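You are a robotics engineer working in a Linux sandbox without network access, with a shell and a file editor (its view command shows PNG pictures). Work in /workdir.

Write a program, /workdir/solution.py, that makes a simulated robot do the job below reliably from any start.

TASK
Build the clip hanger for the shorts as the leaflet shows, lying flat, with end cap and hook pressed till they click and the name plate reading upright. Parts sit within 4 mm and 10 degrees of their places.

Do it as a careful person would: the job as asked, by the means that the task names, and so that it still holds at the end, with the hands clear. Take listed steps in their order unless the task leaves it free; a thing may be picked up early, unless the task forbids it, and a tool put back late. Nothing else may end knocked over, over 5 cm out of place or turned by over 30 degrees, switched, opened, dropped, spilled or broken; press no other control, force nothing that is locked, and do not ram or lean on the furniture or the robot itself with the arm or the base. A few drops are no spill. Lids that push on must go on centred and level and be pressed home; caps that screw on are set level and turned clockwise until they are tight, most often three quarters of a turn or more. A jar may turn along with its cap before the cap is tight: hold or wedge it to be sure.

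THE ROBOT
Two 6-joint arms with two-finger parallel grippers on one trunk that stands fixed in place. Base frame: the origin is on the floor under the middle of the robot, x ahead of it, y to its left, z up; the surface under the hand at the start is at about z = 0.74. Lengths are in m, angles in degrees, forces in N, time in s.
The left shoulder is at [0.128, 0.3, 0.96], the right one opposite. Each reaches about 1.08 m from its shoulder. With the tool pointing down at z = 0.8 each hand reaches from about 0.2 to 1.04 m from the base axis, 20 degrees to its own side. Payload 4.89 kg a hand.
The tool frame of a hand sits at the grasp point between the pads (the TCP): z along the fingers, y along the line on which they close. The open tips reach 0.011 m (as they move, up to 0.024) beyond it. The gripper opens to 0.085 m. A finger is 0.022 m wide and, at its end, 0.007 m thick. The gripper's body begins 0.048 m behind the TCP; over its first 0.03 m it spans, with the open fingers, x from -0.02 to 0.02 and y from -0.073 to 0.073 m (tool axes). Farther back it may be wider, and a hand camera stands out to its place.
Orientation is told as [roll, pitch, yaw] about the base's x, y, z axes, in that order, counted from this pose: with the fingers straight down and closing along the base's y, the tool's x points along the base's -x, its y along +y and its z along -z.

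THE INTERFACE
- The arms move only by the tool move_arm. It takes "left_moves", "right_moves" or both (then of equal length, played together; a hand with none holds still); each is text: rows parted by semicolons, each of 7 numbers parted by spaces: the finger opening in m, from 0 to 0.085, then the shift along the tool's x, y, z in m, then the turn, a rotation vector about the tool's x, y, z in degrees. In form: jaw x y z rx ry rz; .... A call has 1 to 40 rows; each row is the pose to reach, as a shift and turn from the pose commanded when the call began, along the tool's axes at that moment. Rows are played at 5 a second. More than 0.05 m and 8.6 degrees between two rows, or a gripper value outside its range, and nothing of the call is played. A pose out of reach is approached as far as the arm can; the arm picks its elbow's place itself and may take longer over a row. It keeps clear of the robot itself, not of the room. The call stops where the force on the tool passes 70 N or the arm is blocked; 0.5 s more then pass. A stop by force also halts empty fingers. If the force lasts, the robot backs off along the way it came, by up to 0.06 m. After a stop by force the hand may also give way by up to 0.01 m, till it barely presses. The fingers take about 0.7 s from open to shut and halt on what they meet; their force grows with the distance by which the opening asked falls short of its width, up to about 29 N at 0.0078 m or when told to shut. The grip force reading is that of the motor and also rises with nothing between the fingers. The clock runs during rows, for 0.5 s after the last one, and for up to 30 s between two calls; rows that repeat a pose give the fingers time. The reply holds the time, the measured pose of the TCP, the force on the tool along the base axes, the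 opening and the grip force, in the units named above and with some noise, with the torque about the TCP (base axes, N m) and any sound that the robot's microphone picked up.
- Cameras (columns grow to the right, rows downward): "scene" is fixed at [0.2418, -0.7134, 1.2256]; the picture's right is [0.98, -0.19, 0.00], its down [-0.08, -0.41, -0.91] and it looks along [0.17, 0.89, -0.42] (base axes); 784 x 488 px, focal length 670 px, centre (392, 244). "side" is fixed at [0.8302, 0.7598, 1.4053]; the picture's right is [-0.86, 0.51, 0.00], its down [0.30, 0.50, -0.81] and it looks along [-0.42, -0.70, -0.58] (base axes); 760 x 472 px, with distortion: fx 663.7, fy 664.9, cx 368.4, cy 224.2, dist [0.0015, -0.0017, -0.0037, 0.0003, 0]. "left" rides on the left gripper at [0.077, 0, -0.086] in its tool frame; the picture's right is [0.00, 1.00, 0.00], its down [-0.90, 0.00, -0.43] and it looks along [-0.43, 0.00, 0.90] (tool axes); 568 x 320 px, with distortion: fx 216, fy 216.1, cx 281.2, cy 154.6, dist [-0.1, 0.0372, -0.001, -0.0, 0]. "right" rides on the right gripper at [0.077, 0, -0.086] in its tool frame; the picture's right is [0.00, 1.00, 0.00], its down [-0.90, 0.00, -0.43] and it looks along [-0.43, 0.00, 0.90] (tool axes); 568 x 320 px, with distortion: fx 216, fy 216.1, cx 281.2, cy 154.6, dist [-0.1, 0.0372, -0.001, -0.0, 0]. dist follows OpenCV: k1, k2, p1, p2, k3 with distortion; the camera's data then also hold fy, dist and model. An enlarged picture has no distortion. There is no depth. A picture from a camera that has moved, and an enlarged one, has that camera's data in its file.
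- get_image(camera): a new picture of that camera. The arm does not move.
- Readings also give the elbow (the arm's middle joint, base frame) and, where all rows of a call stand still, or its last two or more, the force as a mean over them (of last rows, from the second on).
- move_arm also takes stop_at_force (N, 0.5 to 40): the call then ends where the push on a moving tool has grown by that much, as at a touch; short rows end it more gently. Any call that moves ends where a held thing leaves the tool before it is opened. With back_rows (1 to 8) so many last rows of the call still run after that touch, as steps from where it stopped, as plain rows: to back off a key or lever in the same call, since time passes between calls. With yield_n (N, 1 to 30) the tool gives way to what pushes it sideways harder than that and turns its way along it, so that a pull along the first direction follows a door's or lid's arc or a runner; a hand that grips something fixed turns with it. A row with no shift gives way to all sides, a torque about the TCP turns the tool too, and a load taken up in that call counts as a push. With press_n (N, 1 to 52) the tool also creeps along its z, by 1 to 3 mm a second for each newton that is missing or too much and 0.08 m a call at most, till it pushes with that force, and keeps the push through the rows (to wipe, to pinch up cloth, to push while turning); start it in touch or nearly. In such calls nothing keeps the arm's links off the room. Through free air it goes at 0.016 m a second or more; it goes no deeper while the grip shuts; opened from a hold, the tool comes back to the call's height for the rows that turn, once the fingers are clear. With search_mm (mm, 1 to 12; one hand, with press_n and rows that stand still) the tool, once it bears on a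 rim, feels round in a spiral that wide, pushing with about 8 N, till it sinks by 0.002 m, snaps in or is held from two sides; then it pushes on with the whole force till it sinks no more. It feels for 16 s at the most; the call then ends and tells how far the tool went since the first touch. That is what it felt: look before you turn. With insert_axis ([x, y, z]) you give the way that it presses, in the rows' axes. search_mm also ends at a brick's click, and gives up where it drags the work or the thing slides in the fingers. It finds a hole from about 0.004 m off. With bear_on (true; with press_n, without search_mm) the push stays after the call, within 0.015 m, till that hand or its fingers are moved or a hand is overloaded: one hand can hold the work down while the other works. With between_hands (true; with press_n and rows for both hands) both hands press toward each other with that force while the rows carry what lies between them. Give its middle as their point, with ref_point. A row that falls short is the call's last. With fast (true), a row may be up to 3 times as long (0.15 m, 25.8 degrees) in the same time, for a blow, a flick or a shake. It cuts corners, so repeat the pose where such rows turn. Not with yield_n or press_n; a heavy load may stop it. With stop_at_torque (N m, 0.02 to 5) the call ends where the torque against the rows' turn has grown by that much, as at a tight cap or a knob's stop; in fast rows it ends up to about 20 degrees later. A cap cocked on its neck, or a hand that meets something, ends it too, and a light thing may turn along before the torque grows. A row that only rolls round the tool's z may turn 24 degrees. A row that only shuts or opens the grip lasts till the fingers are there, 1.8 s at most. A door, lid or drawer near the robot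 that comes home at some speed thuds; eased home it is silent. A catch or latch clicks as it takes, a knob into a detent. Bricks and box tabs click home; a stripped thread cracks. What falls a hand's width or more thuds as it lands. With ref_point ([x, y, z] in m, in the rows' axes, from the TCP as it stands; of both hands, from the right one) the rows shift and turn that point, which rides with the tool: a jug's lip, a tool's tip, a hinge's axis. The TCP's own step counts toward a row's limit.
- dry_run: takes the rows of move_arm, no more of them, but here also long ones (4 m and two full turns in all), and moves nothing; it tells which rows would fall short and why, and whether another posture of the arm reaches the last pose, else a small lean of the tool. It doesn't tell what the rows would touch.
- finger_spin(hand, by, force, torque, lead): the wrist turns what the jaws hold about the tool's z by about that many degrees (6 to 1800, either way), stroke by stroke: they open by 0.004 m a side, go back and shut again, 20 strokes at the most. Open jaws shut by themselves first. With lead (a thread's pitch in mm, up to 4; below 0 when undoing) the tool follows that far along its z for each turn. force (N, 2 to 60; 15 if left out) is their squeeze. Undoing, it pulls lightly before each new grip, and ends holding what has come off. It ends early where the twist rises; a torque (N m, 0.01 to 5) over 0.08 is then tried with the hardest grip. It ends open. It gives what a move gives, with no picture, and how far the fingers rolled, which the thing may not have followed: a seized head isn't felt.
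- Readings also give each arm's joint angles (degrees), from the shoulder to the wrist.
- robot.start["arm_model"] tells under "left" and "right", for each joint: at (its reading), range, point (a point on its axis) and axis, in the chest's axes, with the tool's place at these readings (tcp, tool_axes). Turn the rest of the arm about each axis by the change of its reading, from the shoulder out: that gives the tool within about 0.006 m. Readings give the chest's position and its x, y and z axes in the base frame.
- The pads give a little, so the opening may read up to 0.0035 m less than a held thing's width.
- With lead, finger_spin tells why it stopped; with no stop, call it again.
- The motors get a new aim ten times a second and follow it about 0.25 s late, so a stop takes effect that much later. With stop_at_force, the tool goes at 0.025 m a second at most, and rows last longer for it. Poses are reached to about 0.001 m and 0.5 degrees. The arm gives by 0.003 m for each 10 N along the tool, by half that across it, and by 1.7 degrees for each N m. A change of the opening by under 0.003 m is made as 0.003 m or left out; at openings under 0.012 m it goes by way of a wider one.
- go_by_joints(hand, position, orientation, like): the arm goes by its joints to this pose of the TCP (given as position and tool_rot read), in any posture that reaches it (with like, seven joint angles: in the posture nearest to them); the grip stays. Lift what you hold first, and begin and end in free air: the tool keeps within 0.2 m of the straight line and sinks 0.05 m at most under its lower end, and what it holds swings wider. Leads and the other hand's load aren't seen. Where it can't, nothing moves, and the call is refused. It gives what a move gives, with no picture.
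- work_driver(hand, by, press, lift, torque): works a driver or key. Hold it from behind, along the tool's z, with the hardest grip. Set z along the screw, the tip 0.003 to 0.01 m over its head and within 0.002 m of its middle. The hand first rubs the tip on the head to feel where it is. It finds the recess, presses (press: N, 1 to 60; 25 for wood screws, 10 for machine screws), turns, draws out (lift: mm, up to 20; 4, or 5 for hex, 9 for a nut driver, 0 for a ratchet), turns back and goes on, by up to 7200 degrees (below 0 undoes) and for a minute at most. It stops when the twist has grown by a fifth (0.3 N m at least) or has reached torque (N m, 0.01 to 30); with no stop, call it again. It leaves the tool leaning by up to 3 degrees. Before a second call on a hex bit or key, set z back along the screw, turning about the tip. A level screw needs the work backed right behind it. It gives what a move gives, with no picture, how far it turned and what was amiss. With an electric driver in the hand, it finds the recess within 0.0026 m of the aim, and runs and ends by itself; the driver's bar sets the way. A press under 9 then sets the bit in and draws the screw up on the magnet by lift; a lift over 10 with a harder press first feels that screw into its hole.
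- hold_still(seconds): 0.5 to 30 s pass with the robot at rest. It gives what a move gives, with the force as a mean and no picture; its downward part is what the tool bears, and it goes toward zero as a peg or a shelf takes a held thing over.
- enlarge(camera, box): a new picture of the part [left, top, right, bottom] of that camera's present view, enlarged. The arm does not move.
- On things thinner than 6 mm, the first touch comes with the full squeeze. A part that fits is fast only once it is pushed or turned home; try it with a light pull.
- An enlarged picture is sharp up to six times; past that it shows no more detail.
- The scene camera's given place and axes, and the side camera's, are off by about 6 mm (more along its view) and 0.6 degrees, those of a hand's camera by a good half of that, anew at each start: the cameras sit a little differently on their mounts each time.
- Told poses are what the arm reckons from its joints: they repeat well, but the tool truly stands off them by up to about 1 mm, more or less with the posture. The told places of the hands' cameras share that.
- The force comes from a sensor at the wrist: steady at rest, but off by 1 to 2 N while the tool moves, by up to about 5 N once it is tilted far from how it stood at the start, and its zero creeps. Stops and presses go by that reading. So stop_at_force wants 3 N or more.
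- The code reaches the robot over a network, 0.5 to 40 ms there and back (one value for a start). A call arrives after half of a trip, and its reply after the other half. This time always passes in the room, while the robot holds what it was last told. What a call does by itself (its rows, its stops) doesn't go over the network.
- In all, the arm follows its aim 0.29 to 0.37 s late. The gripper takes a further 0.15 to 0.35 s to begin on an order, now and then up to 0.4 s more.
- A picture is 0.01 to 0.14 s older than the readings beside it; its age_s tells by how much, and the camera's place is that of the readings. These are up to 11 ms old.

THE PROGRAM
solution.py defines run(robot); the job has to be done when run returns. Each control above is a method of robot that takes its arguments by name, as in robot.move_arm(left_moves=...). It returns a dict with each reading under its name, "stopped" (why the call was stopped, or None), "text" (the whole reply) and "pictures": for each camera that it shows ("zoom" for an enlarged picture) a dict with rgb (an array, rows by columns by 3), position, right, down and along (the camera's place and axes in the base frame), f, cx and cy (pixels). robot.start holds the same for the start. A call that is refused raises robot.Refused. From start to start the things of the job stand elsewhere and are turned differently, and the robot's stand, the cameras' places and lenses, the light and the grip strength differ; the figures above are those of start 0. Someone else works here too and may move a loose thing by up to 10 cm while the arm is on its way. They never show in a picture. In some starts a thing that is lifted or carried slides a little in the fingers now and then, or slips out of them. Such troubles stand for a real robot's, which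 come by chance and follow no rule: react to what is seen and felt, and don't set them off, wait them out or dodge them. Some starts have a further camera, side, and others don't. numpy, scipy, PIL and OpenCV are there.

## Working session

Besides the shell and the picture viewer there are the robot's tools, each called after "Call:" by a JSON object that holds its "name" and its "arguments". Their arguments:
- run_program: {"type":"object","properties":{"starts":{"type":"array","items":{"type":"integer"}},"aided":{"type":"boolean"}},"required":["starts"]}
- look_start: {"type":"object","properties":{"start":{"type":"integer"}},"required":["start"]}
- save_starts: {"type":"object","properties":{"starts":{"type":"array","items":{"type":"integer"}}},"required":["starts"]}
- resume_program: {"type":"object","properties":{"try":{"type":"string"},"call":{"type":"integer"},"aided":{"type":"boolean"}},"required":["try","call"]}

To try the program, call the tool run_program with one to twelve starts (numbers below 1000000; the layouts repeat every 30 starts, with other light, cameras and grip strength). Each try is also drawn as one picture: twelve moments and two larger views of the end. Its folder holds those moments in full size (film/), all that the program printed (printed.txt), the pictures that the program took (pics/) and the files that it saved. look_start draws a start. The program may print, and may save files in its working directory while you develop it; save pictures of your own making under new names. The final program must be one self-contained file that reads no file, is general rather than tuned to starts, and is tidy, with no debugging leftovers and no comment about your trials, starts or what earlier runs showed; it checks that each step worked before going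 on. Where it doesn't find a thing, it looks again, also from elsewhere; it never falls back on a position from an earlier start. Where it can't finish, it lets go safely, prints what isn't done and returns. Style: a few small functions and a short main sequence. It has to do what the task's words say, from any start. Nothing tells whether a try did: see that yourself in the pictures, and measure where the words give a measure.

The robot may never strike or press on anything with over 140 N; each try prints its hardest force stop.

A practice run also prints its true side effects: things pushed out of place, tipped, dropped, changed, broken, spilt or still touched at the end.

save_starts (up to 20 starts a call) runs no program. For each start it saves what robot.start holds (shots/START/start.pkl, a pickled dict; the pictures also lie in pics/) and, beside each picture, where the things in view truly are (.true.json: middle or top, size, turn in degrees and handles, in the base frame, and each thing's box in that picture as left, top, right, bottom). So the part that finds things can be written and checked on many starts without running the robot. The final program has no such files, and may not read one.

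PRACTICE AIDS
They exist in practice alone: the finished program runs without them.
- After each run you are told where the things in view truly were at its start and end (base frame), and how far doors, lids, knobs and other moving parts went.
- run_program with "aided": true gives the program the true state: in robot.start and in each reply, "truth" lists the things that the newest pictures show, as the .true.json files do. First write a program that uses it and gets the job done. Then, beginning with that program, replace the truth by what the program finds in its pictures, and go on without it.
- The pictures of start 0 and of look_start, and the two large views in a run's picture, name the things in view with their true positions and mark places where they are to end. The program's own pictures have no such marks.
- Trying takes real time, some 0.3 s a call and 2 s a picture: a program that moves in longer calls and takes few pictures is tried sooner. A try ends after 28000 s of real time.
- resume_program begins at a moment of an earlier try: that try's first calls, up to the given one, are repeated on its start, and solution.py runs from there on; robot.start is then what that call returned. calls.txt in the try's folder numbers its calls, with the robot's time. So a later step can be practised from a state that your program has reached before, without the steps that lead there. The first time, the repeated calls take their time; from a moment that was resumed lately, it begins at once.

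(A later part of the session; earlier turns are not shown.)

View /tmp/a.png

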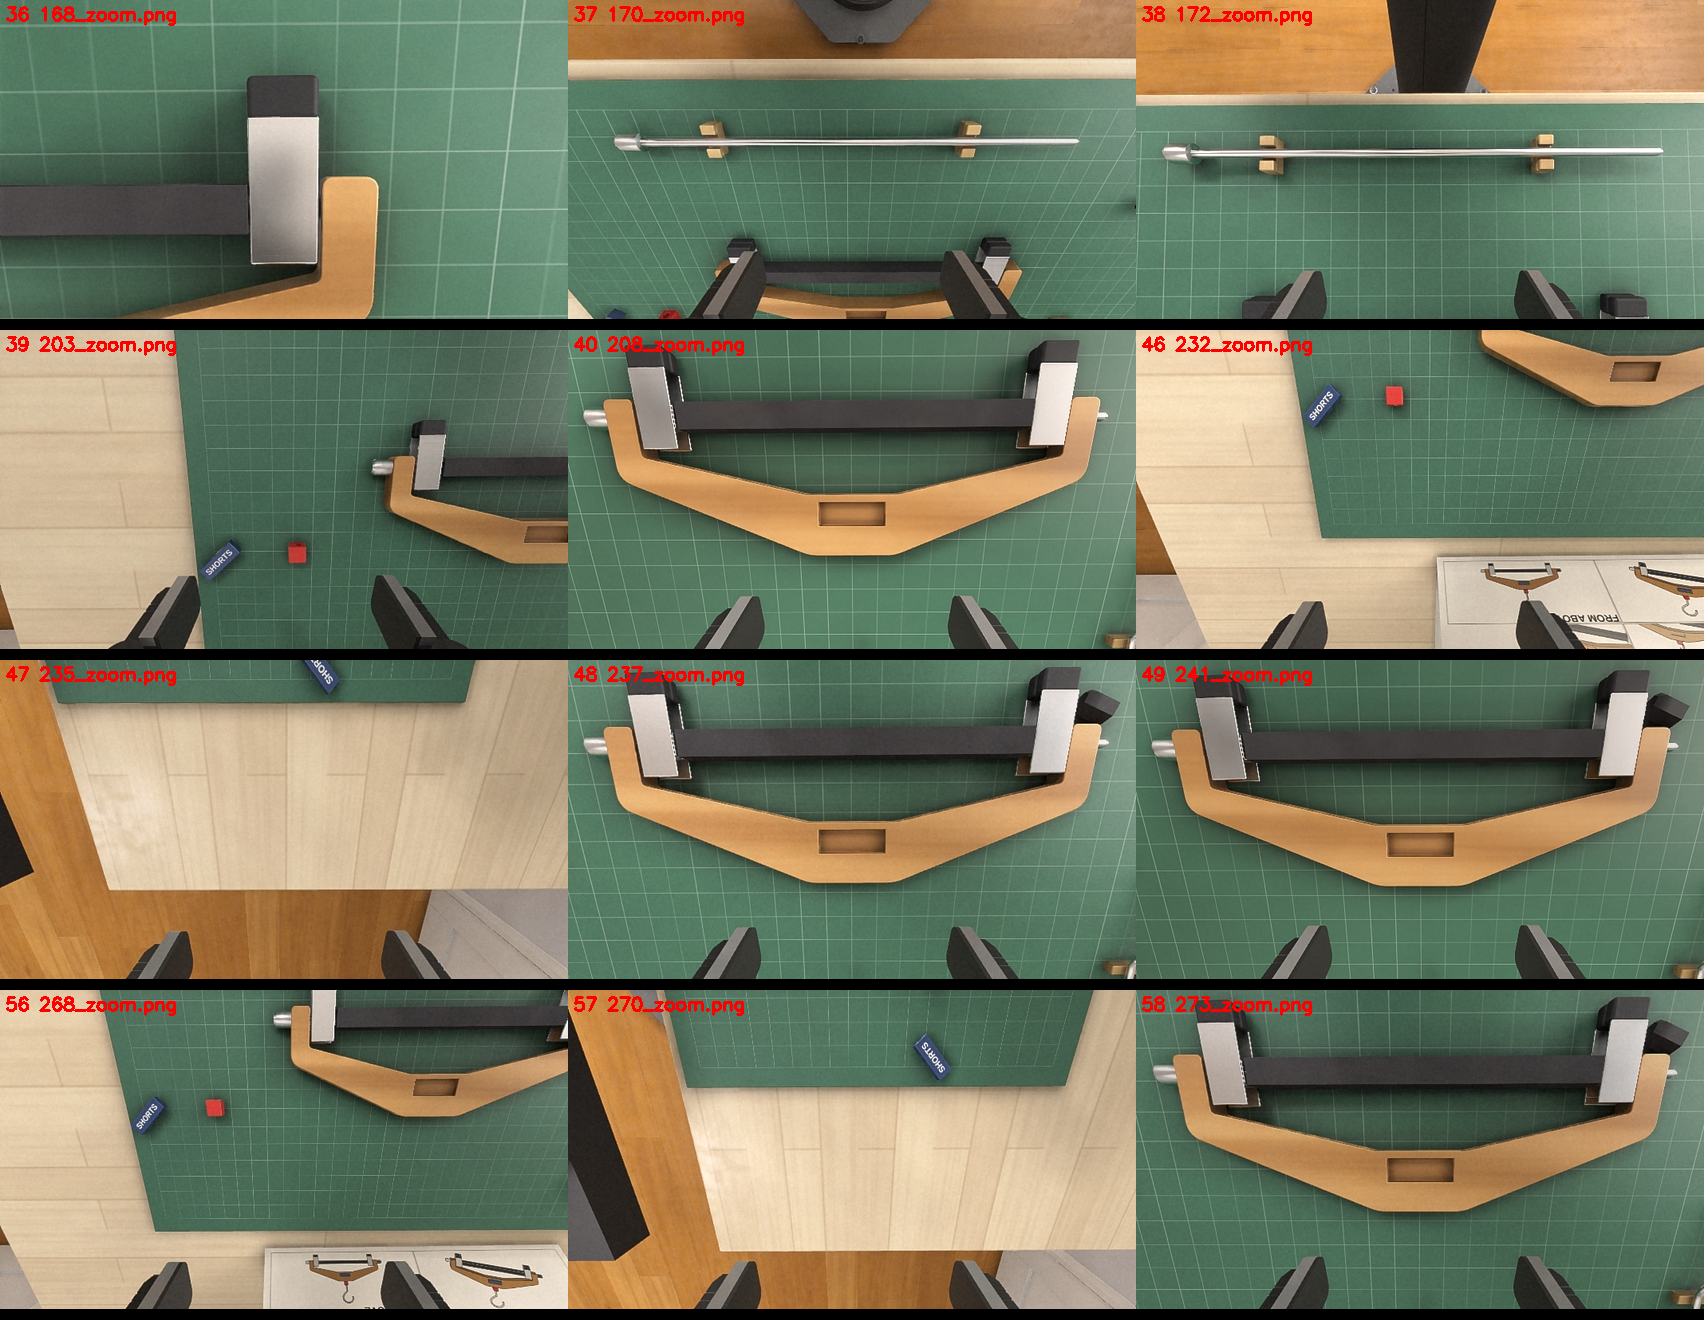

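```bash
cd /workdir; ls; cmp solution.py old/final_v59.py && echo same; wc -l solution.py src/*.py
```

```text
cal0_left.npy
cal0_right.npy
clean.py
gcal.py
gcal2.py
lib0.py
meas.py
meas2.py
mk.sh
mont.py
mp.py
old
pics
runs
shots
solution.py
src
start0
t1.py
t10.py
t11.py
t12.py
t13.py
t14.py
t15.py
t16.py
t17.py
t18.py
t19.py
t2.py
t20.py
t21.py
t22.py
t23.py
t24.py
t25.py
t26.py
t27.py
t28.py
t3.py
t4.py
t5.py
t6.py
t7.py
t8.py
t9.py
tl.py
same
  1032 solution.py
   116 src/a_geom.py
   108 src/b_view.py
   164 src/c_parts.py
   191 src/d_arm.py
   453 src/e_job.py
    35 src/t_droop.py
    32 src/t_drop.py
    26 src/t_far.py
    22 src/t_frame.py
    27 src/t_map.py
    21 src/t_near.py
    36 src/t_place.py
    26 src/t_play.py
    13 src/t_reach.py
    31 src/t_rod.py
    18 src/t_stand.py
    20 src/t_tip.py
    81 src/z_debug.py
  2452 total
```

```bash
cd /workdir; cat src/e_job.py
```

```text
# ---------------------------------------------------------------- the work place

class Bench:
    """The two arms, and what they know of the parts."""

    def __init__(self, robot):
        self.arms = self.left, self.right = Arm(robot, "left"), Arm(robot, "right")
        self.troubles = Trouble, robot.Refused, ValueError      # the last comes of a fit that has nothing to go by
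        self.parts = make_parts()
        self.frame = self.parts[0]
        self.frame.seated = True
        self.first = None       # pose at which the frame was first seen
        self.rests = []         # outlines of the blocks under the rod and the hook
        self.threaded = False   # whether the rod was let go of in the frame

    def named(self, name):
        return next(part for part in self.parts if part.name == name)

    def loose(self):
        return [part for part in self.parts if not part.seated]

    def others(self, part):
        return [other for other in self.parts if other is not part and other.place is not None]

    def obstacles(self, part):
        return [other.footprint() for other in self.others(part)] + self.rests * (part.colour != "metal")

    def off_mat(self, part):
        """How far a part's middle lies beyond the mat's edge; on the mat, that is below 0."""
        return (abs(at(inverse(self.right.mat), part.place[:3, 3])) - MAT)[:2].max()

    def rise(self, part):
        """How high over the mat a part lies: in its seat, on top of something, on the mat or beside it."""
        if part.seated:
            return part.seat[2, 3] + self.frame.rise
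        on_top = room(self.obstacles(part), part.place[:3, 3]) < 0
        return part.rise + 2 * self.frame.rise * on_top - MAT[2] * (self.off_mat(part) > 0)

    def seat(self, part):
        return self.frame.place @ part.seat

    def zone(self, part):
        return at(self.frame.place, lifted(part.zone))

    def settle(self, part, place):
        """Notes where a part is; what is built in goes with the frame."""
        part.place = place
        for other in self.parts[1:] if part is self.frame else ():
            if other.seated:
                other.place = self.seat(other)

    def start_over(self):
        """Counts what only lies in the frame as loose again."""
        for part in self.parts[1:]:
            part.seated = False

    def alone(self, arm):
        """Gives an arm the whole mat to itself."""
        (self.left if arm is self.right else self.right).stand_by()
        return arm

    def nearest(self, part):
        """Both arms, that on the part's side first."""
        return self.arms if part.place[1, 3] > self.right.mat[1, 3] + 80 else self.arms[::-1]

    def clear(self):
        """Takes both hands off the work, an empty one first."""
        for arm in sorted(self.arms, key=lambda arm: arm.held):
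            with suppress(*self.troubles):
                arm.withdraw()


def survey(bench, shift):
    """Looks over the mat and the table on both sides of it for the frame and all that is not built in."""
    views = [bench.alone(arm).look(arm.mat @ pose(x + shift, arm.side * y - shift, yaw=arm.side * yaw),
                                   (135, 280), (-60, 0, 330))
             for arm in bench.arms for x, y, yaw in ((-115, 190, 0), (115, 190, 0), (0, 430, 90))]
    last = {part: part.place for part in bench.loose() if part.place is not None}
    for part in last:
        part.place = None
    for part in [bench.frame, *sorted(bench.loose(), key=lambda part: -np.ptp(part.outline))]:
        field = bench.right.mat @ pose(6, 0, part.rise)
        score, place = match(views, part, field, (254, 530), 2, part.turns(4), bench.others(part))
        if part in last and np.linalg.norm((place - last[part])[:2, 3]) > np.ptp(part.outline):
            # either it was moved, or something else looks like it
            there = match(views, part, last[part], abs(part.outline).max(axis=0) + 12, 2, [0], bench.others(part))
            place = there[1] if there[0] > max(score - 0.2, 0.5) else place
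        bench.settle(part, place)
    right, left = bench.named("right clip"), bench.named("left clip")
    if not right.seated and not left.seated and right.place[1, 3] > left.place[1, 3]:
        right.place, left.place = left.place, right.place
    if bench.first is None:
        bench.first = bench.frame.place
        bench.rests = [at(bench.named(name).place, lifted(box(x - 8, x + 8, -half, half)))
                       for name, x, half in (("rod", 90, 14), ("rod", -100, 14), ("hook", -45, 13), ("hook", 31, 33))]


def find(bench, arm, part):
    """Measures a part from close by. Wire, which may lie on its rests or off them, is seen from two sides."""
    spot = pose(*part.place[:2, 3], arm.mat[2, 3] + bench.rise(part))
    half = abs(part.footprint() - spot[:3, 3]).max(axis=0)[:2] + 22
    height = max(150, half[0] / 0.38, half[1] / 1.05)
    sides = (0.3, -0.3) if part.colour == "metal" else (0,)
    views = [bench.alone(arm).look(spot, half, height * (part.place[:3, 1] * side + [0, 0, 1])) for side in sides]
    large = np.ptp(part.outline) > 100
    turns = numbers(part.place)[3] + np.arange(-10, 10.1, 1) if large else part.turns(1.5)
    score, place = match(views, part, spot, half, 1 if large else 0.5, turns, bench.others(part))
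    place, share = refine(views, part, place)
    if part.colour == "metal":
        leaning, better = refine(views, part, place, level=False)
        if abs(at(leaning, lifted(part.outline))[:, 2] - spot[2, 3]).max() > 2.5:
            place, share = leaning, better
    place, agreement = right_way(views, part, place, bench.others(part))
    other_shape = part.name.endswith(("clip", "cap")) and max(score, share) < 0.75
    part.tipped = other_shape or part.name == "name plate" and agreement < 0.35
    plain = score > 0.25 and share > 0.5 and not part.tipped
    askew = score > 0.35 and not part.seated and np.linalg.norm((place - spot)[:3, 3]) < 15
    if not plain and not askew:
        raise Trouble(f"the {part.name} is not where it was")
    bench.settle(part, place)
    if part.name == "cube":
        find_hole(bench, arm, part, spot, half)


def find_hole(bench, arm, cube, spot, half):
    """Looks at the cube across its freest corner and lays its x along its hole. With the hole upright it has tipped."""
    place = max((cube.place @ pose(yaw=yaw) for yaw in (0, 90, 180, 270)),
                key=lambda turned: room(bench.obstacles(cube), at(turned, [(20, 8, 0), (8, 20, 0)])).min())
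    sideways = spot @ pose(yaw=90 * arm.side)
    axis = hole_axis(arm.look(sideways, half, at(inverse(sideways) @ place, [70, 70, 150])), place)
    cube.place = min((place @ pose(yaw=90 * axis + flip) for flip in (0, 180)),
                     key=lambda turned: distance(turned, bench.seat(cube)))
    cube.tipped = axis == 2


def check(bench, arm, part, slack):
    """Makes sure by a picture that a part lies in its seat, above all in line with the rod; else it counts as loose."""
    part.place, part.seated = bench.seat(part), True
    try:
        find(bench, arm, part)
        x, y, _, yaw = (numbers(inverse(bench.frame.place) @ part.place) - numbers(part.seat))[:4]
        swing = abs(np.radians(wrap(yaw, part.period))) * abs(part.outline).max()
        if np.hypot(x, y / 2) + swing > slack or part.tipped:
            raise Trouble(f"the {part.name} is off its place")
    except bench.troubles:
        part.seated = False
        raise


def shortfall(bench):
    """How far the rod is short of home, by how far it sticks out of the frame's hole; OUTSIDE if it isn't in it."""
    view = bench.right.look(bench.frame.place @ pose(-40, -250), (25, 250), (0, 0, 230))
    metal = likeness(view.sample(raster(bench.frame.place @ pose(-40, -328, yaw=-90), 175, 12, 1)), "metal")
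    reach = np.argmax(np.cumsum(metal[:, 10:15].max(axis=1) - metal[:, [0, -1]].min(axis=1) - 0.5))
    return reach - 16 if 8 < reach < OUTSIDE + 5 else OUTSIDE


# ---------------------------------------------------------------- handling

def finger_points(part, grip):
    """Points that the fingers sweep as they shut on a grip."""
    return at(part.place @ grip, [(x, side * (part.span(grip) / 2 + y), 0)
                                  for x in range(-PAD, PAD + 1, 2) for y in (0, 4, 9, 14) for side in (-1, 1)])


def best_grip(bench, arm, part, grips, goal):
    """Of these grips and their reverses, the one in reach that leaves fingers and wrist most room, and how much."""
    grips = [grip @ pose(yaw=flip) for grip in grips for flip in (0, 180)]
    gaps = room(bench.obstacles(part), np.array([finger_points(part, grip) for grip in grips]))
    spare = np.array([170 - max(abs(arm.wrist(place @ grip)) for place in (part.place, goal)) for grip in grips])
    misses = np.array([sum(distance(hand, part.place @ grip) < 6 for hand in arm.missed) for grip in grips])
    merits = np.minimum(gaps.min(axis=1), spare / 10).clip(max=3) - 1.5 * misses
    for n in np.argsort(-merits, kind="stable"):
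        if spare[n] > 0 and arm.can(part.place @ grips[n]):
            return grips[n], merits[n]
    return None, 0


def take(arm, part, grip):
    """Grips a part where it was last seen. Gives the hand's pose in the part's axes."""
    arm.grasp(part.place @ grip, part.span(grip))
    arm.origin = arm.pose
    x, _, z = at(inverse(part.place @ grip), arm.measured()[:3, 3])
    return grip @ pose(x, 0, z)


def fetch(bench, arm, part):
    """Takes a part as it has to be held for its seat; where that can't be done, or it may lean, moves it first."""
    for _ in range(5):
        find(bench, arm, part)
        grip, merit = best_grip(bench, arm, part, [part.grip], bench.seat(part))
        level = part.overlap(bench.obstacles(part)) <= 3 and bench.off_mat(part) < -10
        if merit > 0 and not part.tipped and (level or part.colour == "metal"):
            return take(arm, part, grip)
        lay_aside(bench, part)
    raise Trouble(f"the {part.name} does not lie as it has to be taken")


def free_spot(bench, part, leaning=False):
    """The nearest spot on the mat where a part is in nothing's way, and in reach of an upright or a leaning hand."""
    spots = raster(bench.right.mat, MAT[0] - 50, MAT[1] - 40, 10).reshape(-1, 3)
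    half = np.maximum(abs(part.outline).max(axis=0) + [5, 20], 25)
    shoulders = [box(0, 270, -190, 300) * [1, arm.side] + arm.shoulder[:2] for arm in bench.arms]
    out_of_reach = [box(0, 460 * leaning, -900, 900), box(710, 1300, -900, 900), *shoulders]
    taken = bench.obstacles(part) + [bench.zone(other) for other in bench.loose()] + out_of_reach
    gaps = room(taken, spots[:, None] + raster(pose(yaw=90), *half, 5).reshape(-1, 3)).min(axis=1)
    return spots[np.argmax(50 * np.minimum(gaps, 15) - np.linalg.norm(spots - part.place[:3, 3], axis=1))][:2]


def any_grips(part):
    """Upright grips all along a part, the usual one first, and end to end if it is short."""
    size = abs(part.outline).max()
    along = sorted(np.linspace(-1, 1, 15) * min(size, 105), key=lambda x: abs(x - part.grip[0, 3]))
    across = [pose(x, y, 3 - part.rise) for x in along for y in (0, -3, 3)
              if cv2.pointPolygonTest(np.float32(part.outline), (x, 0), True) > -1]
    return across + [nudge @ pose(z=3 - part.rise, yaw=90) for nudge in pattern(y=5, yaw=12) if size < 30]


def lay_aside(bench, part):
    """Lays a part on a free spot, rolled over if it has tipped. Where no upright hand reaches it, a leaning one may."""
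    upright = any_grips(part)
    leaning = [pose(z=5) @ grip @ pose(pitch=pitch) for pitch in (35, -35)
               for grip in sorted(upright, key=lambda grip: np.linalg.norm(grip[:2, 3]))]
    for arm in bench.nearest(part):
        find(bench, arm, part)
        way = 1 if part.place[1, 0] > 0 else -1
        yaw = 90 * way if part.tipped or abs(part.outline).max() > 10 else 90 * round(numbers(part.place)[3] / 90)
        rolling = [pose(z=2, yaw=90, pitch=35 * way)] if part.tipped else []
        for grips, swing in ((rolling + upright, -2), (leaning, 0)):
            spot = pose(*free_spot(bench, part, part.tipped or grips is leaning), arm.mat[2, 3] + part.rise, yaw)
            grip, _ = best_grip(bench, arm, part, grips, spot)
            if grip is not None:
                hand = spot @ take(arm, part, grip) @ pose(pitch=swing * numbers(grip)[4])
                arm.travel(pose(z=CARRY) @ hand)
                arm.put_down(hand)
                return bench.settle(part, spot)
    raise Trouble(f"neither hand can take the {part.name}")


def make_room(bench, part):
    """Lays aside the loose parts that are in the way of fitting this one."""
    for other in bench.loose():
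        if other is not part and other.overlap([bench.zone(part)]) > 0:
            lay_aside(bench, other)


def straighten(bench):
    """Slides the frame back to where it first lay, if it was pushed so far that the rod's way into it is elsewhere."""
    arm, frame, grip = bench.right, bench.frame, pose(29, 0, -5, 90)
    find(bench, arm, frame)
    if not bench.threaded and np.linalg.norm((frame.place - bench.first) @ [-40, -375, 0, 1]) > 40:
        arm.grasp(frame.place @ grip, 42)
        arm.origin = bench.first @ grip
        bench.start_over()
        arm.reach(arm.origin, step=5)
        arm.release()
        raise Trouble("the frame had been pushed askew")


def pattern(**steps):
    """Nudges that try no change of pose, then steps either way in two of its numbers."""
    counts = sorted(((a, b) for a in range(-2, 3) for b in range(-2, 3) if a * a + b * b <= 5), key=np.linalg.norm)
    return [pose(**{name: step * n for (name, step), n in zip(steps.items(), count)}) for count in counts]


def feel_in(arm, start, goal, nudges):
    """Moves the load from one pose of the hand to another; where it meets an edge, backs off and tries beside it."""
    way = (goal - start)[:3, 3] / np.linalg.norm((goal - start)[:3, 3])
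    for nudge in nudges:
        short = max(0, (goal - arm.pose)[:3, 3] @ way)
        arm.reach(pose(*-short * way) @ goal @ nudge)
        if not arm.move(goal @ nudge, step=5, stop_at_force=5):
            return nudge
        arm.reach(pose(*-3 * way) @ arm.pose)
    arm.reach(start, step=10)
    raise Trouble("the part does not go in")


def press(arm, start, goal):
    """Feels the load onto its hole or pin, and presses it on till it clicks."""
    way = (goal - start)[:3, 3] / np.linalg.norm((goal - start)[:3, 3])
    goal = goal @ feel_in(arm, start, pose(*-2 * way) @ goal, pattern(y=1.5, z=1.5))
    for depth in range(0, 36, 2):
        stopped = arm.move(pose(*depth * way) @ goal, step=2, loaded=True)
        if "snap" in arm.reply.get("heard", ""):
            return arm.move(pose(*2 * way) @ goal, step=2, loaded=True)
        if stopped or abs(arm.read("force") @ way) > 32:
            break
    arm.move(start, step=2, loaded=True)
    raise Trouble("the part did not click")


# ---------------------------------------------------------------- the leaflet's steps

def set_in(bench, part):
    """Sets the sleeve, a clip, the cube or the name plate down in its seat; from right beside it, slides it there."""
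    arm = bench.nearest(part)[0]
    find(bench, arm, bench.frame)
    hand = bench.seat(part) @ fetch(bench, arm, part)
    if distance(arm.pose, hand) < 8:
        arm.move(pose(z=1) @ hand, step=2, stop_at_force=5)
    else:
        arm.travel(pose(z=15) @ hand, rest=2)
        early = 1.5 if part.seat[2, 3] else 7
        hand = hand @ feel_in(arm, arm.pose, pose(z=early) @ hand, pattern(x=0.8, y=0.8))
    arm.put_down(hand)
    check(bench, arm, part, 1.6)


def hold_down(bench):
    """The left fingers press the frame's left end to the mat."""
    bench.left.lower(bench.frame.place @ pose(-20, 144, 11), jaw=0, rest=3)
    bench.left.move(bench.left.pose, press_n=12, bear_on=True, rest=5)


def rod_at(bench, short):
    """The rod's pose this far short of home, a little high so that its head clears the mat."""
    return bench.seat(bench.named("rod")) @ pose(-short, z=1.2)


def start_rod(bench, rod):
    """Takes the rod by its middle, and feels it in halfway."""
    arm = bench.right
    for part in bench.parts[1:4]:
        check(bench, arm, part, 2.2)
    middle = fetch(bench, arm, rod)
    start = pose(z=-1.2) @ rod_at(bench, OUTSIDE) @ middle
    arm.travel(start)
    hold_down(bench)
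    arm.lower(start, rest=2)
    try:
        feel_in(arm, start, rod_at(bench, HALFWAY) @ middle, pattern(yaw=0.5, pitch=0.5))
        arm.release()
    finally:
        bench.threaded = not arm.held


def draw_out(bench, rod, short):
    """Draws the rod out of the frame by its middle, to be laid on a free spot and started anew."""
    arm = bench.right
    arm.grasp(pose(z=-3) @ rod_at(bench, short) @ rod.grip, rod.width)
    arm.reach(rod_at(bench, OUTSIDE) @ rod.grip, step=10)
    bench.threaded, rod.place = False, bench.seat(rod)
    rod.place = pose(*free_spot(bench, rod), arm.mat[2, 3] + rod.rise, 90)
    arm.origin = pose(z=-6) @ rod.place @ rod.grip
    raise Trouble("the rod does not go on from where it is")


def push_rod(bench, rod, short):
    """Pushes the rod home by its head, unless that hangs over the mat's edge or the rod sticks."""
    arm, head = bench.right, pose(-163.5, 0, -5.5)
    if short > MAT[1] - 180:
        draw_out(bench, rod, short)
    arm.grasp(pose(z=-1.2) @ rod_at(bench, short) @ head, 14)
    short = max(short, HALFWAY)
    try:
        nudge = feel_in(arm, rod_at(bench, short) @ head, rod_at(bench, 4) @ head, pattern(yaw=0.35, pitch=0.35))
    except Trouble:
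        if arm.held:
            arm.release()
            draw_out(bench, rod, short)
        raise
    arm.move(rod_at(bench, -2) @ head @ nudge, step=2, stop_at_force=4)
    arm.release()


def thread(bench, rod):
    """Slides the rod in from the right, or on from where it was left, while the left hand holds the frame down."""
    find(bench, bench.right, bench.frame)
    short = shortfall(bench) if bench.threaded else OUTSIDE
    bench.threaded = short < OUTSIDE
    if bench.threaded:
        hold_down(bench)
    else:
        start_rod(bench, rod)
    push_rod(bench, rod, HALFWAY if short == OUTSIDE else short)
    bench.left.rise()
    if shortfall(bench) > 7:
        raise Trouble("the rod is not home")
    rod.seated = True


def press_cap(bench, cap):
    """Presses the end cap on while the right fingers stand behind the rod's head."""
    arm, helper = bench.left, bench.right
    find(bench, arm, bench.frame)
    grip = fetch(bench, arm, cap)
    start = bench.seat(cap) @ pose(17) @ grip
    arm.travel(start)
    helper.lower(bench.frame.place @ pose(-40, -193, -5.5, 90), jaw=0, rest=3)
    helper.move(bench.frame.place @ pose(-40, -183, -5.5, 90), step=2, stop_at_force=5)
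    arm.lower(start, rest=2)
    press(arm, start, bench.seat(cap) @ grip)
    cap.seated = True
    arm.release()
    helper.reach(helper.pose @ pose(-3))
    helper.rise()


def press_hook(bench, hook):
    """Presses the hook in through the cube while the right fingers, leaning away, back the frame from inside."""
    arm, helper = bench.left, bench.right
    find(bench, arm, bench.frame)
    check(bench, arm, bench.named("cube"), 2.2)
    grip = fetch(bench, arm, hook)
    start = bench.seat(hook) @ pose(37) @ grip
    arm.travel(start)
    helper.lower(bench.frame.place @ pose(-6, 0, 2, pitch=-35), jaw=35)
    helper.move(pose(z=-5) @ helper.pose, step=2, stop_at_force=5)      # feels for the mat, to stand just over it
    beside = pose(z=0.7) @ helper.pose
    helper.reach(beside)
    helper.move(pose(*4.5 * bench.frame.place[:3, 0]) @ beside, step=2, stop_at_force=5)
    arm.lower(start, rest=2)
    press(arm, start, bench.seat(hook) @ grip)
    hook.seated = True
    arm.release()
    helper.reach(beside)
    helper.rise()


def build(bench):
    """Fits part after part. After trouble it puts back what it holds, looks again and goes on from what it sees."""
    steps = {"rod": thread, "end cap": press_cap, "hook": press_hook}
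    failures = Counter()
    while bench.loose() and max(failures.values(), default=0) < 9:
        try:
            survey(bench, (0, 25, -25)[sum(failures.values()) % 3])
            straighten(bench)
            for part in bench.loose():
                make_room(bench, part)
                steps.get(part.name, set_in)(bench, part)
        except bench.troubles as trouble:
            print(f"Looking again: {trouble}")
            bench.clear()
            due = bench.loose()[0]
            failures[due] += 1
            if failures[due] % 3 == 0 and not bench.threaded:
                bench.start_over()


def run(robot):
    bench = Bench(robot)
    try:
        mat = bench.alone(bench.right).find_mat()
        for arm in bench.arms:
            bench.alone(arm).calibrate(mat)
        build(bench)
    except bench.troubles as trouble:
        print(f"Stopped: {trouble}")
    bench.clear()
    missing = ", ".join(part.name for part in bench.loose())
    print(f"Not fitted: {missing}" if missing else "The hanger is built.")
```

```bash
cd /workdir; cat src/d_arm.py; cat src/a_geom.py
```

```text
# ---------------------------------------------------------------- arms

class Arm:
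    """One arm. Its pose is that of the fingertips' middle; unturned, it closes along y, camera toward the robot."""

    def __init__(self, robot, name):
        self.robot, self.name, self.side = robot, name, 1 if name == "left" else -1
        self.reply, self.jaw = robot.start, OPEN
        self.held, self.origin = 0, None        # the width of its load, and the pose at which it took it
        self.missed = []                        # the poses at which a grip has failed
        self.pose = self.measured()
        self.lens = robot.start["pictures"][name]
        self.camera = inverse(self.pose) @ View(self.lens).told
        self.shoulder = 1000 * np.add(robot.start["arm_model"][name]["point"][0], robot.start["chest position"])
        self.mount, self.gain, self.mat = np.eye(4), 1, pose(550, 0, TABLE + MAT[2])

    def read(self, what):
        return np.array(self.reply[f"{self.name}_{what}"], float)

    def measured(self):
        return pose(*1000 * self.read("position"), *self.read("tool_rot")[::-1]) @ pose(z=-TIP)

    def opening(self):
        return 1000 * float(self.read("width"))

    def wrist(self, place):
        """How far the last joint stands from the middle of its range at this pose."""
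        x, y, _ = place[:3, 3] - self.shoulder
        heading = np.arctan2(y, x) + self.side * np.arcsin(min(1, WRIST_OFFSET / np.hypot(x, y)))
        return wrap(numbers(place)[3] - np.degrees(heading))

    def path(self, goal, step):
        """Poses along the straight way to a pose, turning the way round that the wrist can."""
        start, way = numbers(self.pose), numbers(goal) - numbers(self.pose)
        turn = self.wrist(goal) - self.wrist(self.pose)
        way[3] = turn + wrap(way[3] - turn)
        count = int(np.ceil(max(np.linalg.norm(way[:3]) / step, np.linalg.norm(way[3:]) / 7, 1)))
        return [pose(*start + way * k / count) for k in range(1, count + 1)]

    def rows(self, path):
        tool, rows = pose(z=TIP, pitch=180), []
        for place in path:
            change = inverse(self.pose @ tool) @ place @ tool
            turn = Rotation.from_matrix(change[:3, :3]).as_rotvec(degrees=True)
            rows.append(" ".join(f"{value:.5f}" for value in (self.jaw / 1000, *change[:3, 3] / 1000, *turn)))
        return {f"{self.name}_moves": ";".join(rows)}

    def can(self, goal):
        """Whether the hand gets to a pose from above."""
        route = self.path(self.above(goal), 40)[::-4][::-1] + [goal]
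        return "fall short" not in self.robot.dry_run(**self.rows(route))["text"]

    def move(self, goal, jaw=None, step=40, rest=1, loaded=False, **options):
        """Goes straight to a pose. Tells why the call was stopped, if it was."""
        self.jaw = self.jaw if jaw is None else jaw
        path = self.path(goal, min(step, 20) if self.held else step) + [goal] * rest
        while path:
            now, path = path[:40], path[40:]
            self.reply = self.robot.move_arm(**self.rows(now), **options)
            self.follow(now[-1], loaded or path)
            if self.opening() < self.held - 2.5:
                self.held = 0
                raise Trouble(f"the {self.name} hand lost its load")
            if self.reply["stopped"]:
                return self.reply["stopped"]
        return None

    def follow(self, commanded, strained):
        """Keeps track of the commanded pose, from which the next rows count, by blending the readings in."""
        error = numbers(inverse(commanded) @ self.measured())
        trust = 1 if self.reply["stopped"] else 0 if strained else 1 if np.linalg.norm(error) > 2 else 0.3
        self.pose = commanded @ pose(*trust * error)

    def reach(self, goal, slack=8, **options):
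        """A move through free air, which has to arrive."""
        stopped = self.move(goal, **options)
        if np.linalg.norm((self.pose - goal)[:3, 3]) > (1 if stopped else slack):
            raise Trouble(f"the {self.name} hand did not get where it should: {stopped or 'out of reach'}")

    def above(self, place):
        """A pose, raised where it is too low to carry a load over the mat."""
        return pose(z=max(0, self.mat[2, 3] + CARRY - place[2, 3])) @ place

    def rise(self):
        """Lifts the hand clear of all on the mat; where the robot's body is in the way, outward as well."""
        goal = self.above(self.pose)
        if self.pose[2, 3] < goal[2, 3] - 2:
            self.reach(goal, slack=np.inf, step=15, rest=0)
        if self.pose[2, 3] < goal[2, 3] - 8:
            self.reach(pose(40) @ goal, step=15)

    def travel(self, goal, **options):
        """Rises clear of all on the mat, and goes to a pose or as near over it as stays clear."""
        self.rise()
        self.reach(self.above(goal), **options)

    def lower(self, goal, **options):
        """Goes to a pose on the mat from above, feeling for anything in the way."""
        self.travel(goal, **options)
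        self.reach(goal, slack=3, step=5, stop_at_force=5)

    def grasp(self, hand, width):
        """Grips something of about this width at a pose, or as near over it as the fingertips get."""
        self.travel(hand, jaw=width + (10 if width > 10 else 16))
        touched = self.move(hand, step=5, stop_at_force=5)
        self.move(self.pose if touched else hand, jaw=0, rest=3)
        if not 0.55 * width < self.opening() < 1.2 * width + 2:
            self.missed.append(hand)
            self.release()
            raise Trouble(f"the {self.name} hand missed its grip")
        self.held = self.opening()

    def release(self):
        self.held = 0
        self.move(self.pose, jaw=min(OPEN, self.opening() + 10), rest=2)
        self.rise()

    def put_down(self, hand):
        """Lowers the load to about this pose of the hand, till it bears on something, and lets go."""
        self.move(pose(z=-0.5) @ hand, step=3, stop_at_force=4)
        self.release()

    def withdraw(self):
        """Puts any load back where it came from, and takes the hand off the work."""
        if self.held:
            with suppress(Trouble):
                self.lower(pose(z=8) @ self.origin)
                self.put_down(self.origin)
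        if self.jaw == 0 and self.opening() > 2:
            self.release()
        self.stand_by()

    def stand_by(self):
        home = pose(420, self.side * 500, 1000)
        if np.linalg.norm(self.pose - home) > 5:
            self.rise()
            if not self.can(home):              # too near the robot's body to go straight
                self.move(pose(max(0, 480 - self.pose[0, 3])) @ self.pose)
            self.reach(home, jaw=OPEN)

    def picture(self, points):
        """An enlarged picture of these points. The camera's place is reckoned from the hand's, so the two agree."""
        size = np.array(self.lens["rgb"].shape[1::-1])
        lens = np.array([[self.lens["f"], 0, self.lens["cx"]], [0, self.lens["f"], self.lens["cy"]], [0, 0, 1]])
        rays = at(inverse(self.pose @ self.camera @ self.mount), points)
        distortion = np.array(self.lens.get("dist", np.zeros(5)))
        pixels = cv2.projectPoints(rays, np.zeros(3), np.zeros(3), lens, distortion)[0][:, 0]
        corners = [*np.clip(pixels.min(axis=0), 0, size - 40), *np.clip(pixels.max(axis=0), 40, size)]
        zoom = self.robot.enlarge(camera=self.name, box=[int(c) for c in corners])["pictures"]["zoom"]
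        view = View({**zoom, "position": (self.measured() @ self.camera)[:3, 3] / 1000}, self.mount, self.gain)
        self.gain = view.gain
        return view

    def look(self, spot, half, eye):
        """A picture of a field round a pose, from a point in that pose's axes, or higher where the leaflet is near."""
        near_leaflet = max(0, at(inverse(self.mat) @ spot, eye)[0] - 0.7 * MAT[0])
        eye = np.add(eye, [0, 0, max(0, 1.5 * near_leaflet + 150 - eye[2])])
        hand = spot @ pose(pitch=11 + np.degrees(np.arctan2(eye[0], eye[2])))
        hand[:3, 3] += at(spot, eye) - (hand @ self.camera)[:3, 3]
        self.rise()
        if self.move(self.above(hand), jaw=OPEN, rest=2):
            raise Trouble(f"the {self.name} hand was stopped on its way to look")
        return self.picture(at(spot, lifted(box(-half[0], half[0], -half[1], half[1]))))

    def find_mat(self):
        """Finds the mat roughly, from high above."""
        points = raster(self.mat, 400, 600, 4)
        for x in (420, 500, 340):
            self.reach(pose(x, 0, 1080), rest=2)
            green = likeness(self.picture(points[::100, ::150].reshape(-1, 3)).sample(points), "mat") > 0.5
            x, y, z = points[cv2.morphologyEx(np.uint8(green), cv2.MORPH_OPEN, np.ones((3, 3))) > 0].T
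            if len(x) > MAT[0] * MAT[1] / 10:
                return pose(x.max() - MAT[0], (y.min() + y.max()) / 2, z[0])
        raise Trouble("the mat is not in sight")

    def calibrate(self, mat):
        """Finds how the camera sits on the hand, and the mat's height, from views of the mat's grid."""
        self.mat = mat
        sights = [(0, 220, 0, -50, 260), (80, 200, 0, 20, 170), (90, -20, 0, -85, 160),
                  *[(70, 120, yaw, -30, 160) for yaw in (30, -50, -120)]]
        for shift in (0, -40, 40):
            views = [self.look(mat @ pose(x + shift, self.side * y, yaw=self.side * yaw),
                               (0.38 * height, 0.8 * height), (ahead, 0, height))
                     for x, y, yaw, ahead, height in sights]
            mount, plane, error = fit_mount(views, mat)
            if error < 0.4:
                self.mount, self.mat = mount, plane
                return
        raise Trouble(f"the {self.name} camera could not be set by the mat's grid")

"""Builds the clip hanger of the leaflet, lying flat on the green mat.

Lengths are in mm and angles in degrees. A pose is a 4 x 4 matrix. The frame's own x points
to the hook and its y to the end cap; every other part is gripped across its own y.
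"""
from collections import Counter
from contextlib import suppress
from dataclasses import dataclass

import cv2
import numpy as np
from scipy.ndimage import gaussian_filter, gaussian_filter1d
from scipy.optimize import least_squares
from scipy.spatial.transform import Rotation

TABLE = 740                     # about where the work surface is
MAT = (210, 340, 6)             # half depth, half width and thickness of the mat
MAT_RGB = np.array([75.0, 115.0, 95.0])
TABLE_TINT = (1.27, 1.19, 1)    # the table's red, green and blue, as shares of its blue
GRID = 20                       # spacing of the lines on the mat
CONTRAST = np.array([[0.3, 1, 0], [0.4, -1, 1], [0.3, 0, -1]])   # brightness and two colour differences
TIP = 24                        # from the TCP to the tips of nearly shut fingers
PAD = 11                        # half the width of a finger
OPEN = 85                       # the fingers' widest opening
WRIST_OFFSET = 134              # how far the wrist stands beside the plane of the arm
CARRY = 40                      # height of the fingertips at which a load clears all on the mat, even if it slides
OUTSIDE, HALFWAY = 325, 121     # how far the rod is short of home before it goes in, and when the grip is changed


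class Trouble(Exception):
    """A step did not go as planned."""


# ---------------------------------------------------------------- geometry

def pose(x=0.0, y=0.0, z=0.0, yaw=0.0, pitch=0.0, roll=0.0):
    matrix = np.eye(4)
    matrix[:3, :3] = Rotation.from_euler("ZYX", [yaw, pitch, roll], degrees=True).as_matrix()
    matrix[:3, 3] = x, y, z
    return matrix


def numbers(matrix):
    """The x, y, z, yaw, pitch and roll of a pose."""
    return np.append(matrix[:3, 3], Rotation.from_matrix(matrix[:3, :3]).as_euler("ZYX", degrees=True))


def inverse(matrix):
    return np.linalg.inv(matrix)


def distance(one, other):
    """How far two poses are apart, a degree counting as a millimetre."""
    return np.linalg.norm(numbers(inverse(one) @ other))


def at(matrix, points):
    """Points given in a pose's own axes, in the outer ones."""
    return np.asarray(points, float) @ matrix[:3, :3].T + matrix[:3, 3]


def wrap(angle, period=360):
    return (angle + period / 2) % period - period / 2


def box(x0, x1, y0, y1):
    """Corners, counterclockwise as in all outlines."""
    return np.array([(x0, y0), (x1, y0), (x1, y1), (x0, y1)], float)


def mirrored(*corners):
    """The outline whose half on the -y side has these corners."""
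    return np.array([*corners, *[(x, -y) for x, y in corners[::-1]]], float)


def wire(half, *path):
    """The outline of a band of this half width along a path."""
    path = np.array(path, float)
    steps = np.diff(path, axis=0)
    sides = steps[:, ::-1] * [1, -1] / np.linalg.norm(steps, axis=1)[:, None]
    mitre = np.vstack([sides[:1], sides]) + np.vstack([sides, sides[-1:]])
    mitre *= 2 * half / (mitre ** 2).sum(axis=1)[:, None]
    return np.vstack([path + mitre, (path - mitre)[::-1]])


def lifted(points, z=0.0):
    return np.insert(np.asarray(points, float), 2, z, axis=-1)


def rim(outline, z=0.0):
    """Points along an outline, about 1 mm apart, and the outward normals there."""
    points, normals = [], []
    for start, end in zip(outline, np.roll(outline, -1, axis=0)):
        length = np.linalg.norm(end - start)
        for share in (np.arange(int(length)) + 0.5) / max(int(length), 1):
            points.append(start + share * (end - start))
            normals.append((end - start)[::-1] * [1, -1] / length)
    return lifted(points, z), lifted(normals)


def raster(middle, half_x, half_y, step):
    """A field of points round a pose: rows run along its x, columns along its y."""
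    ticks = [np.arange(-round(half / step), round(half / step) + 1) * step for half in (half_x, half_y)]
    x, y = np.meshgrid(*ticks, indexing="ij")
    return at(middle, np.dstack([x, y, 0 * x]))


def room(outlines, points):
    """How far each point lies outside all of the outlines, seen from above; within one, that is below 0."""
    corner = np.array([-200, -1000])
    free = np.ones((2000, 1600), np.uint8)
    for outline in outlines:
        cv2.fillPoly(free, [np.int32(np.round(outline[:, :2] - corner))], 0)
    x, y = np.moveaxis(np.int32(np.round(np.clip(points[..., :2] - corner, 0, [1599, 1999]))), -1, 0)
    return (cv2.distanceTransform(free, cv2.DIST_L2, 5) - cv2.distanceTransform(1 - free, cv2.DIST_L2, 5))[y, x]
```

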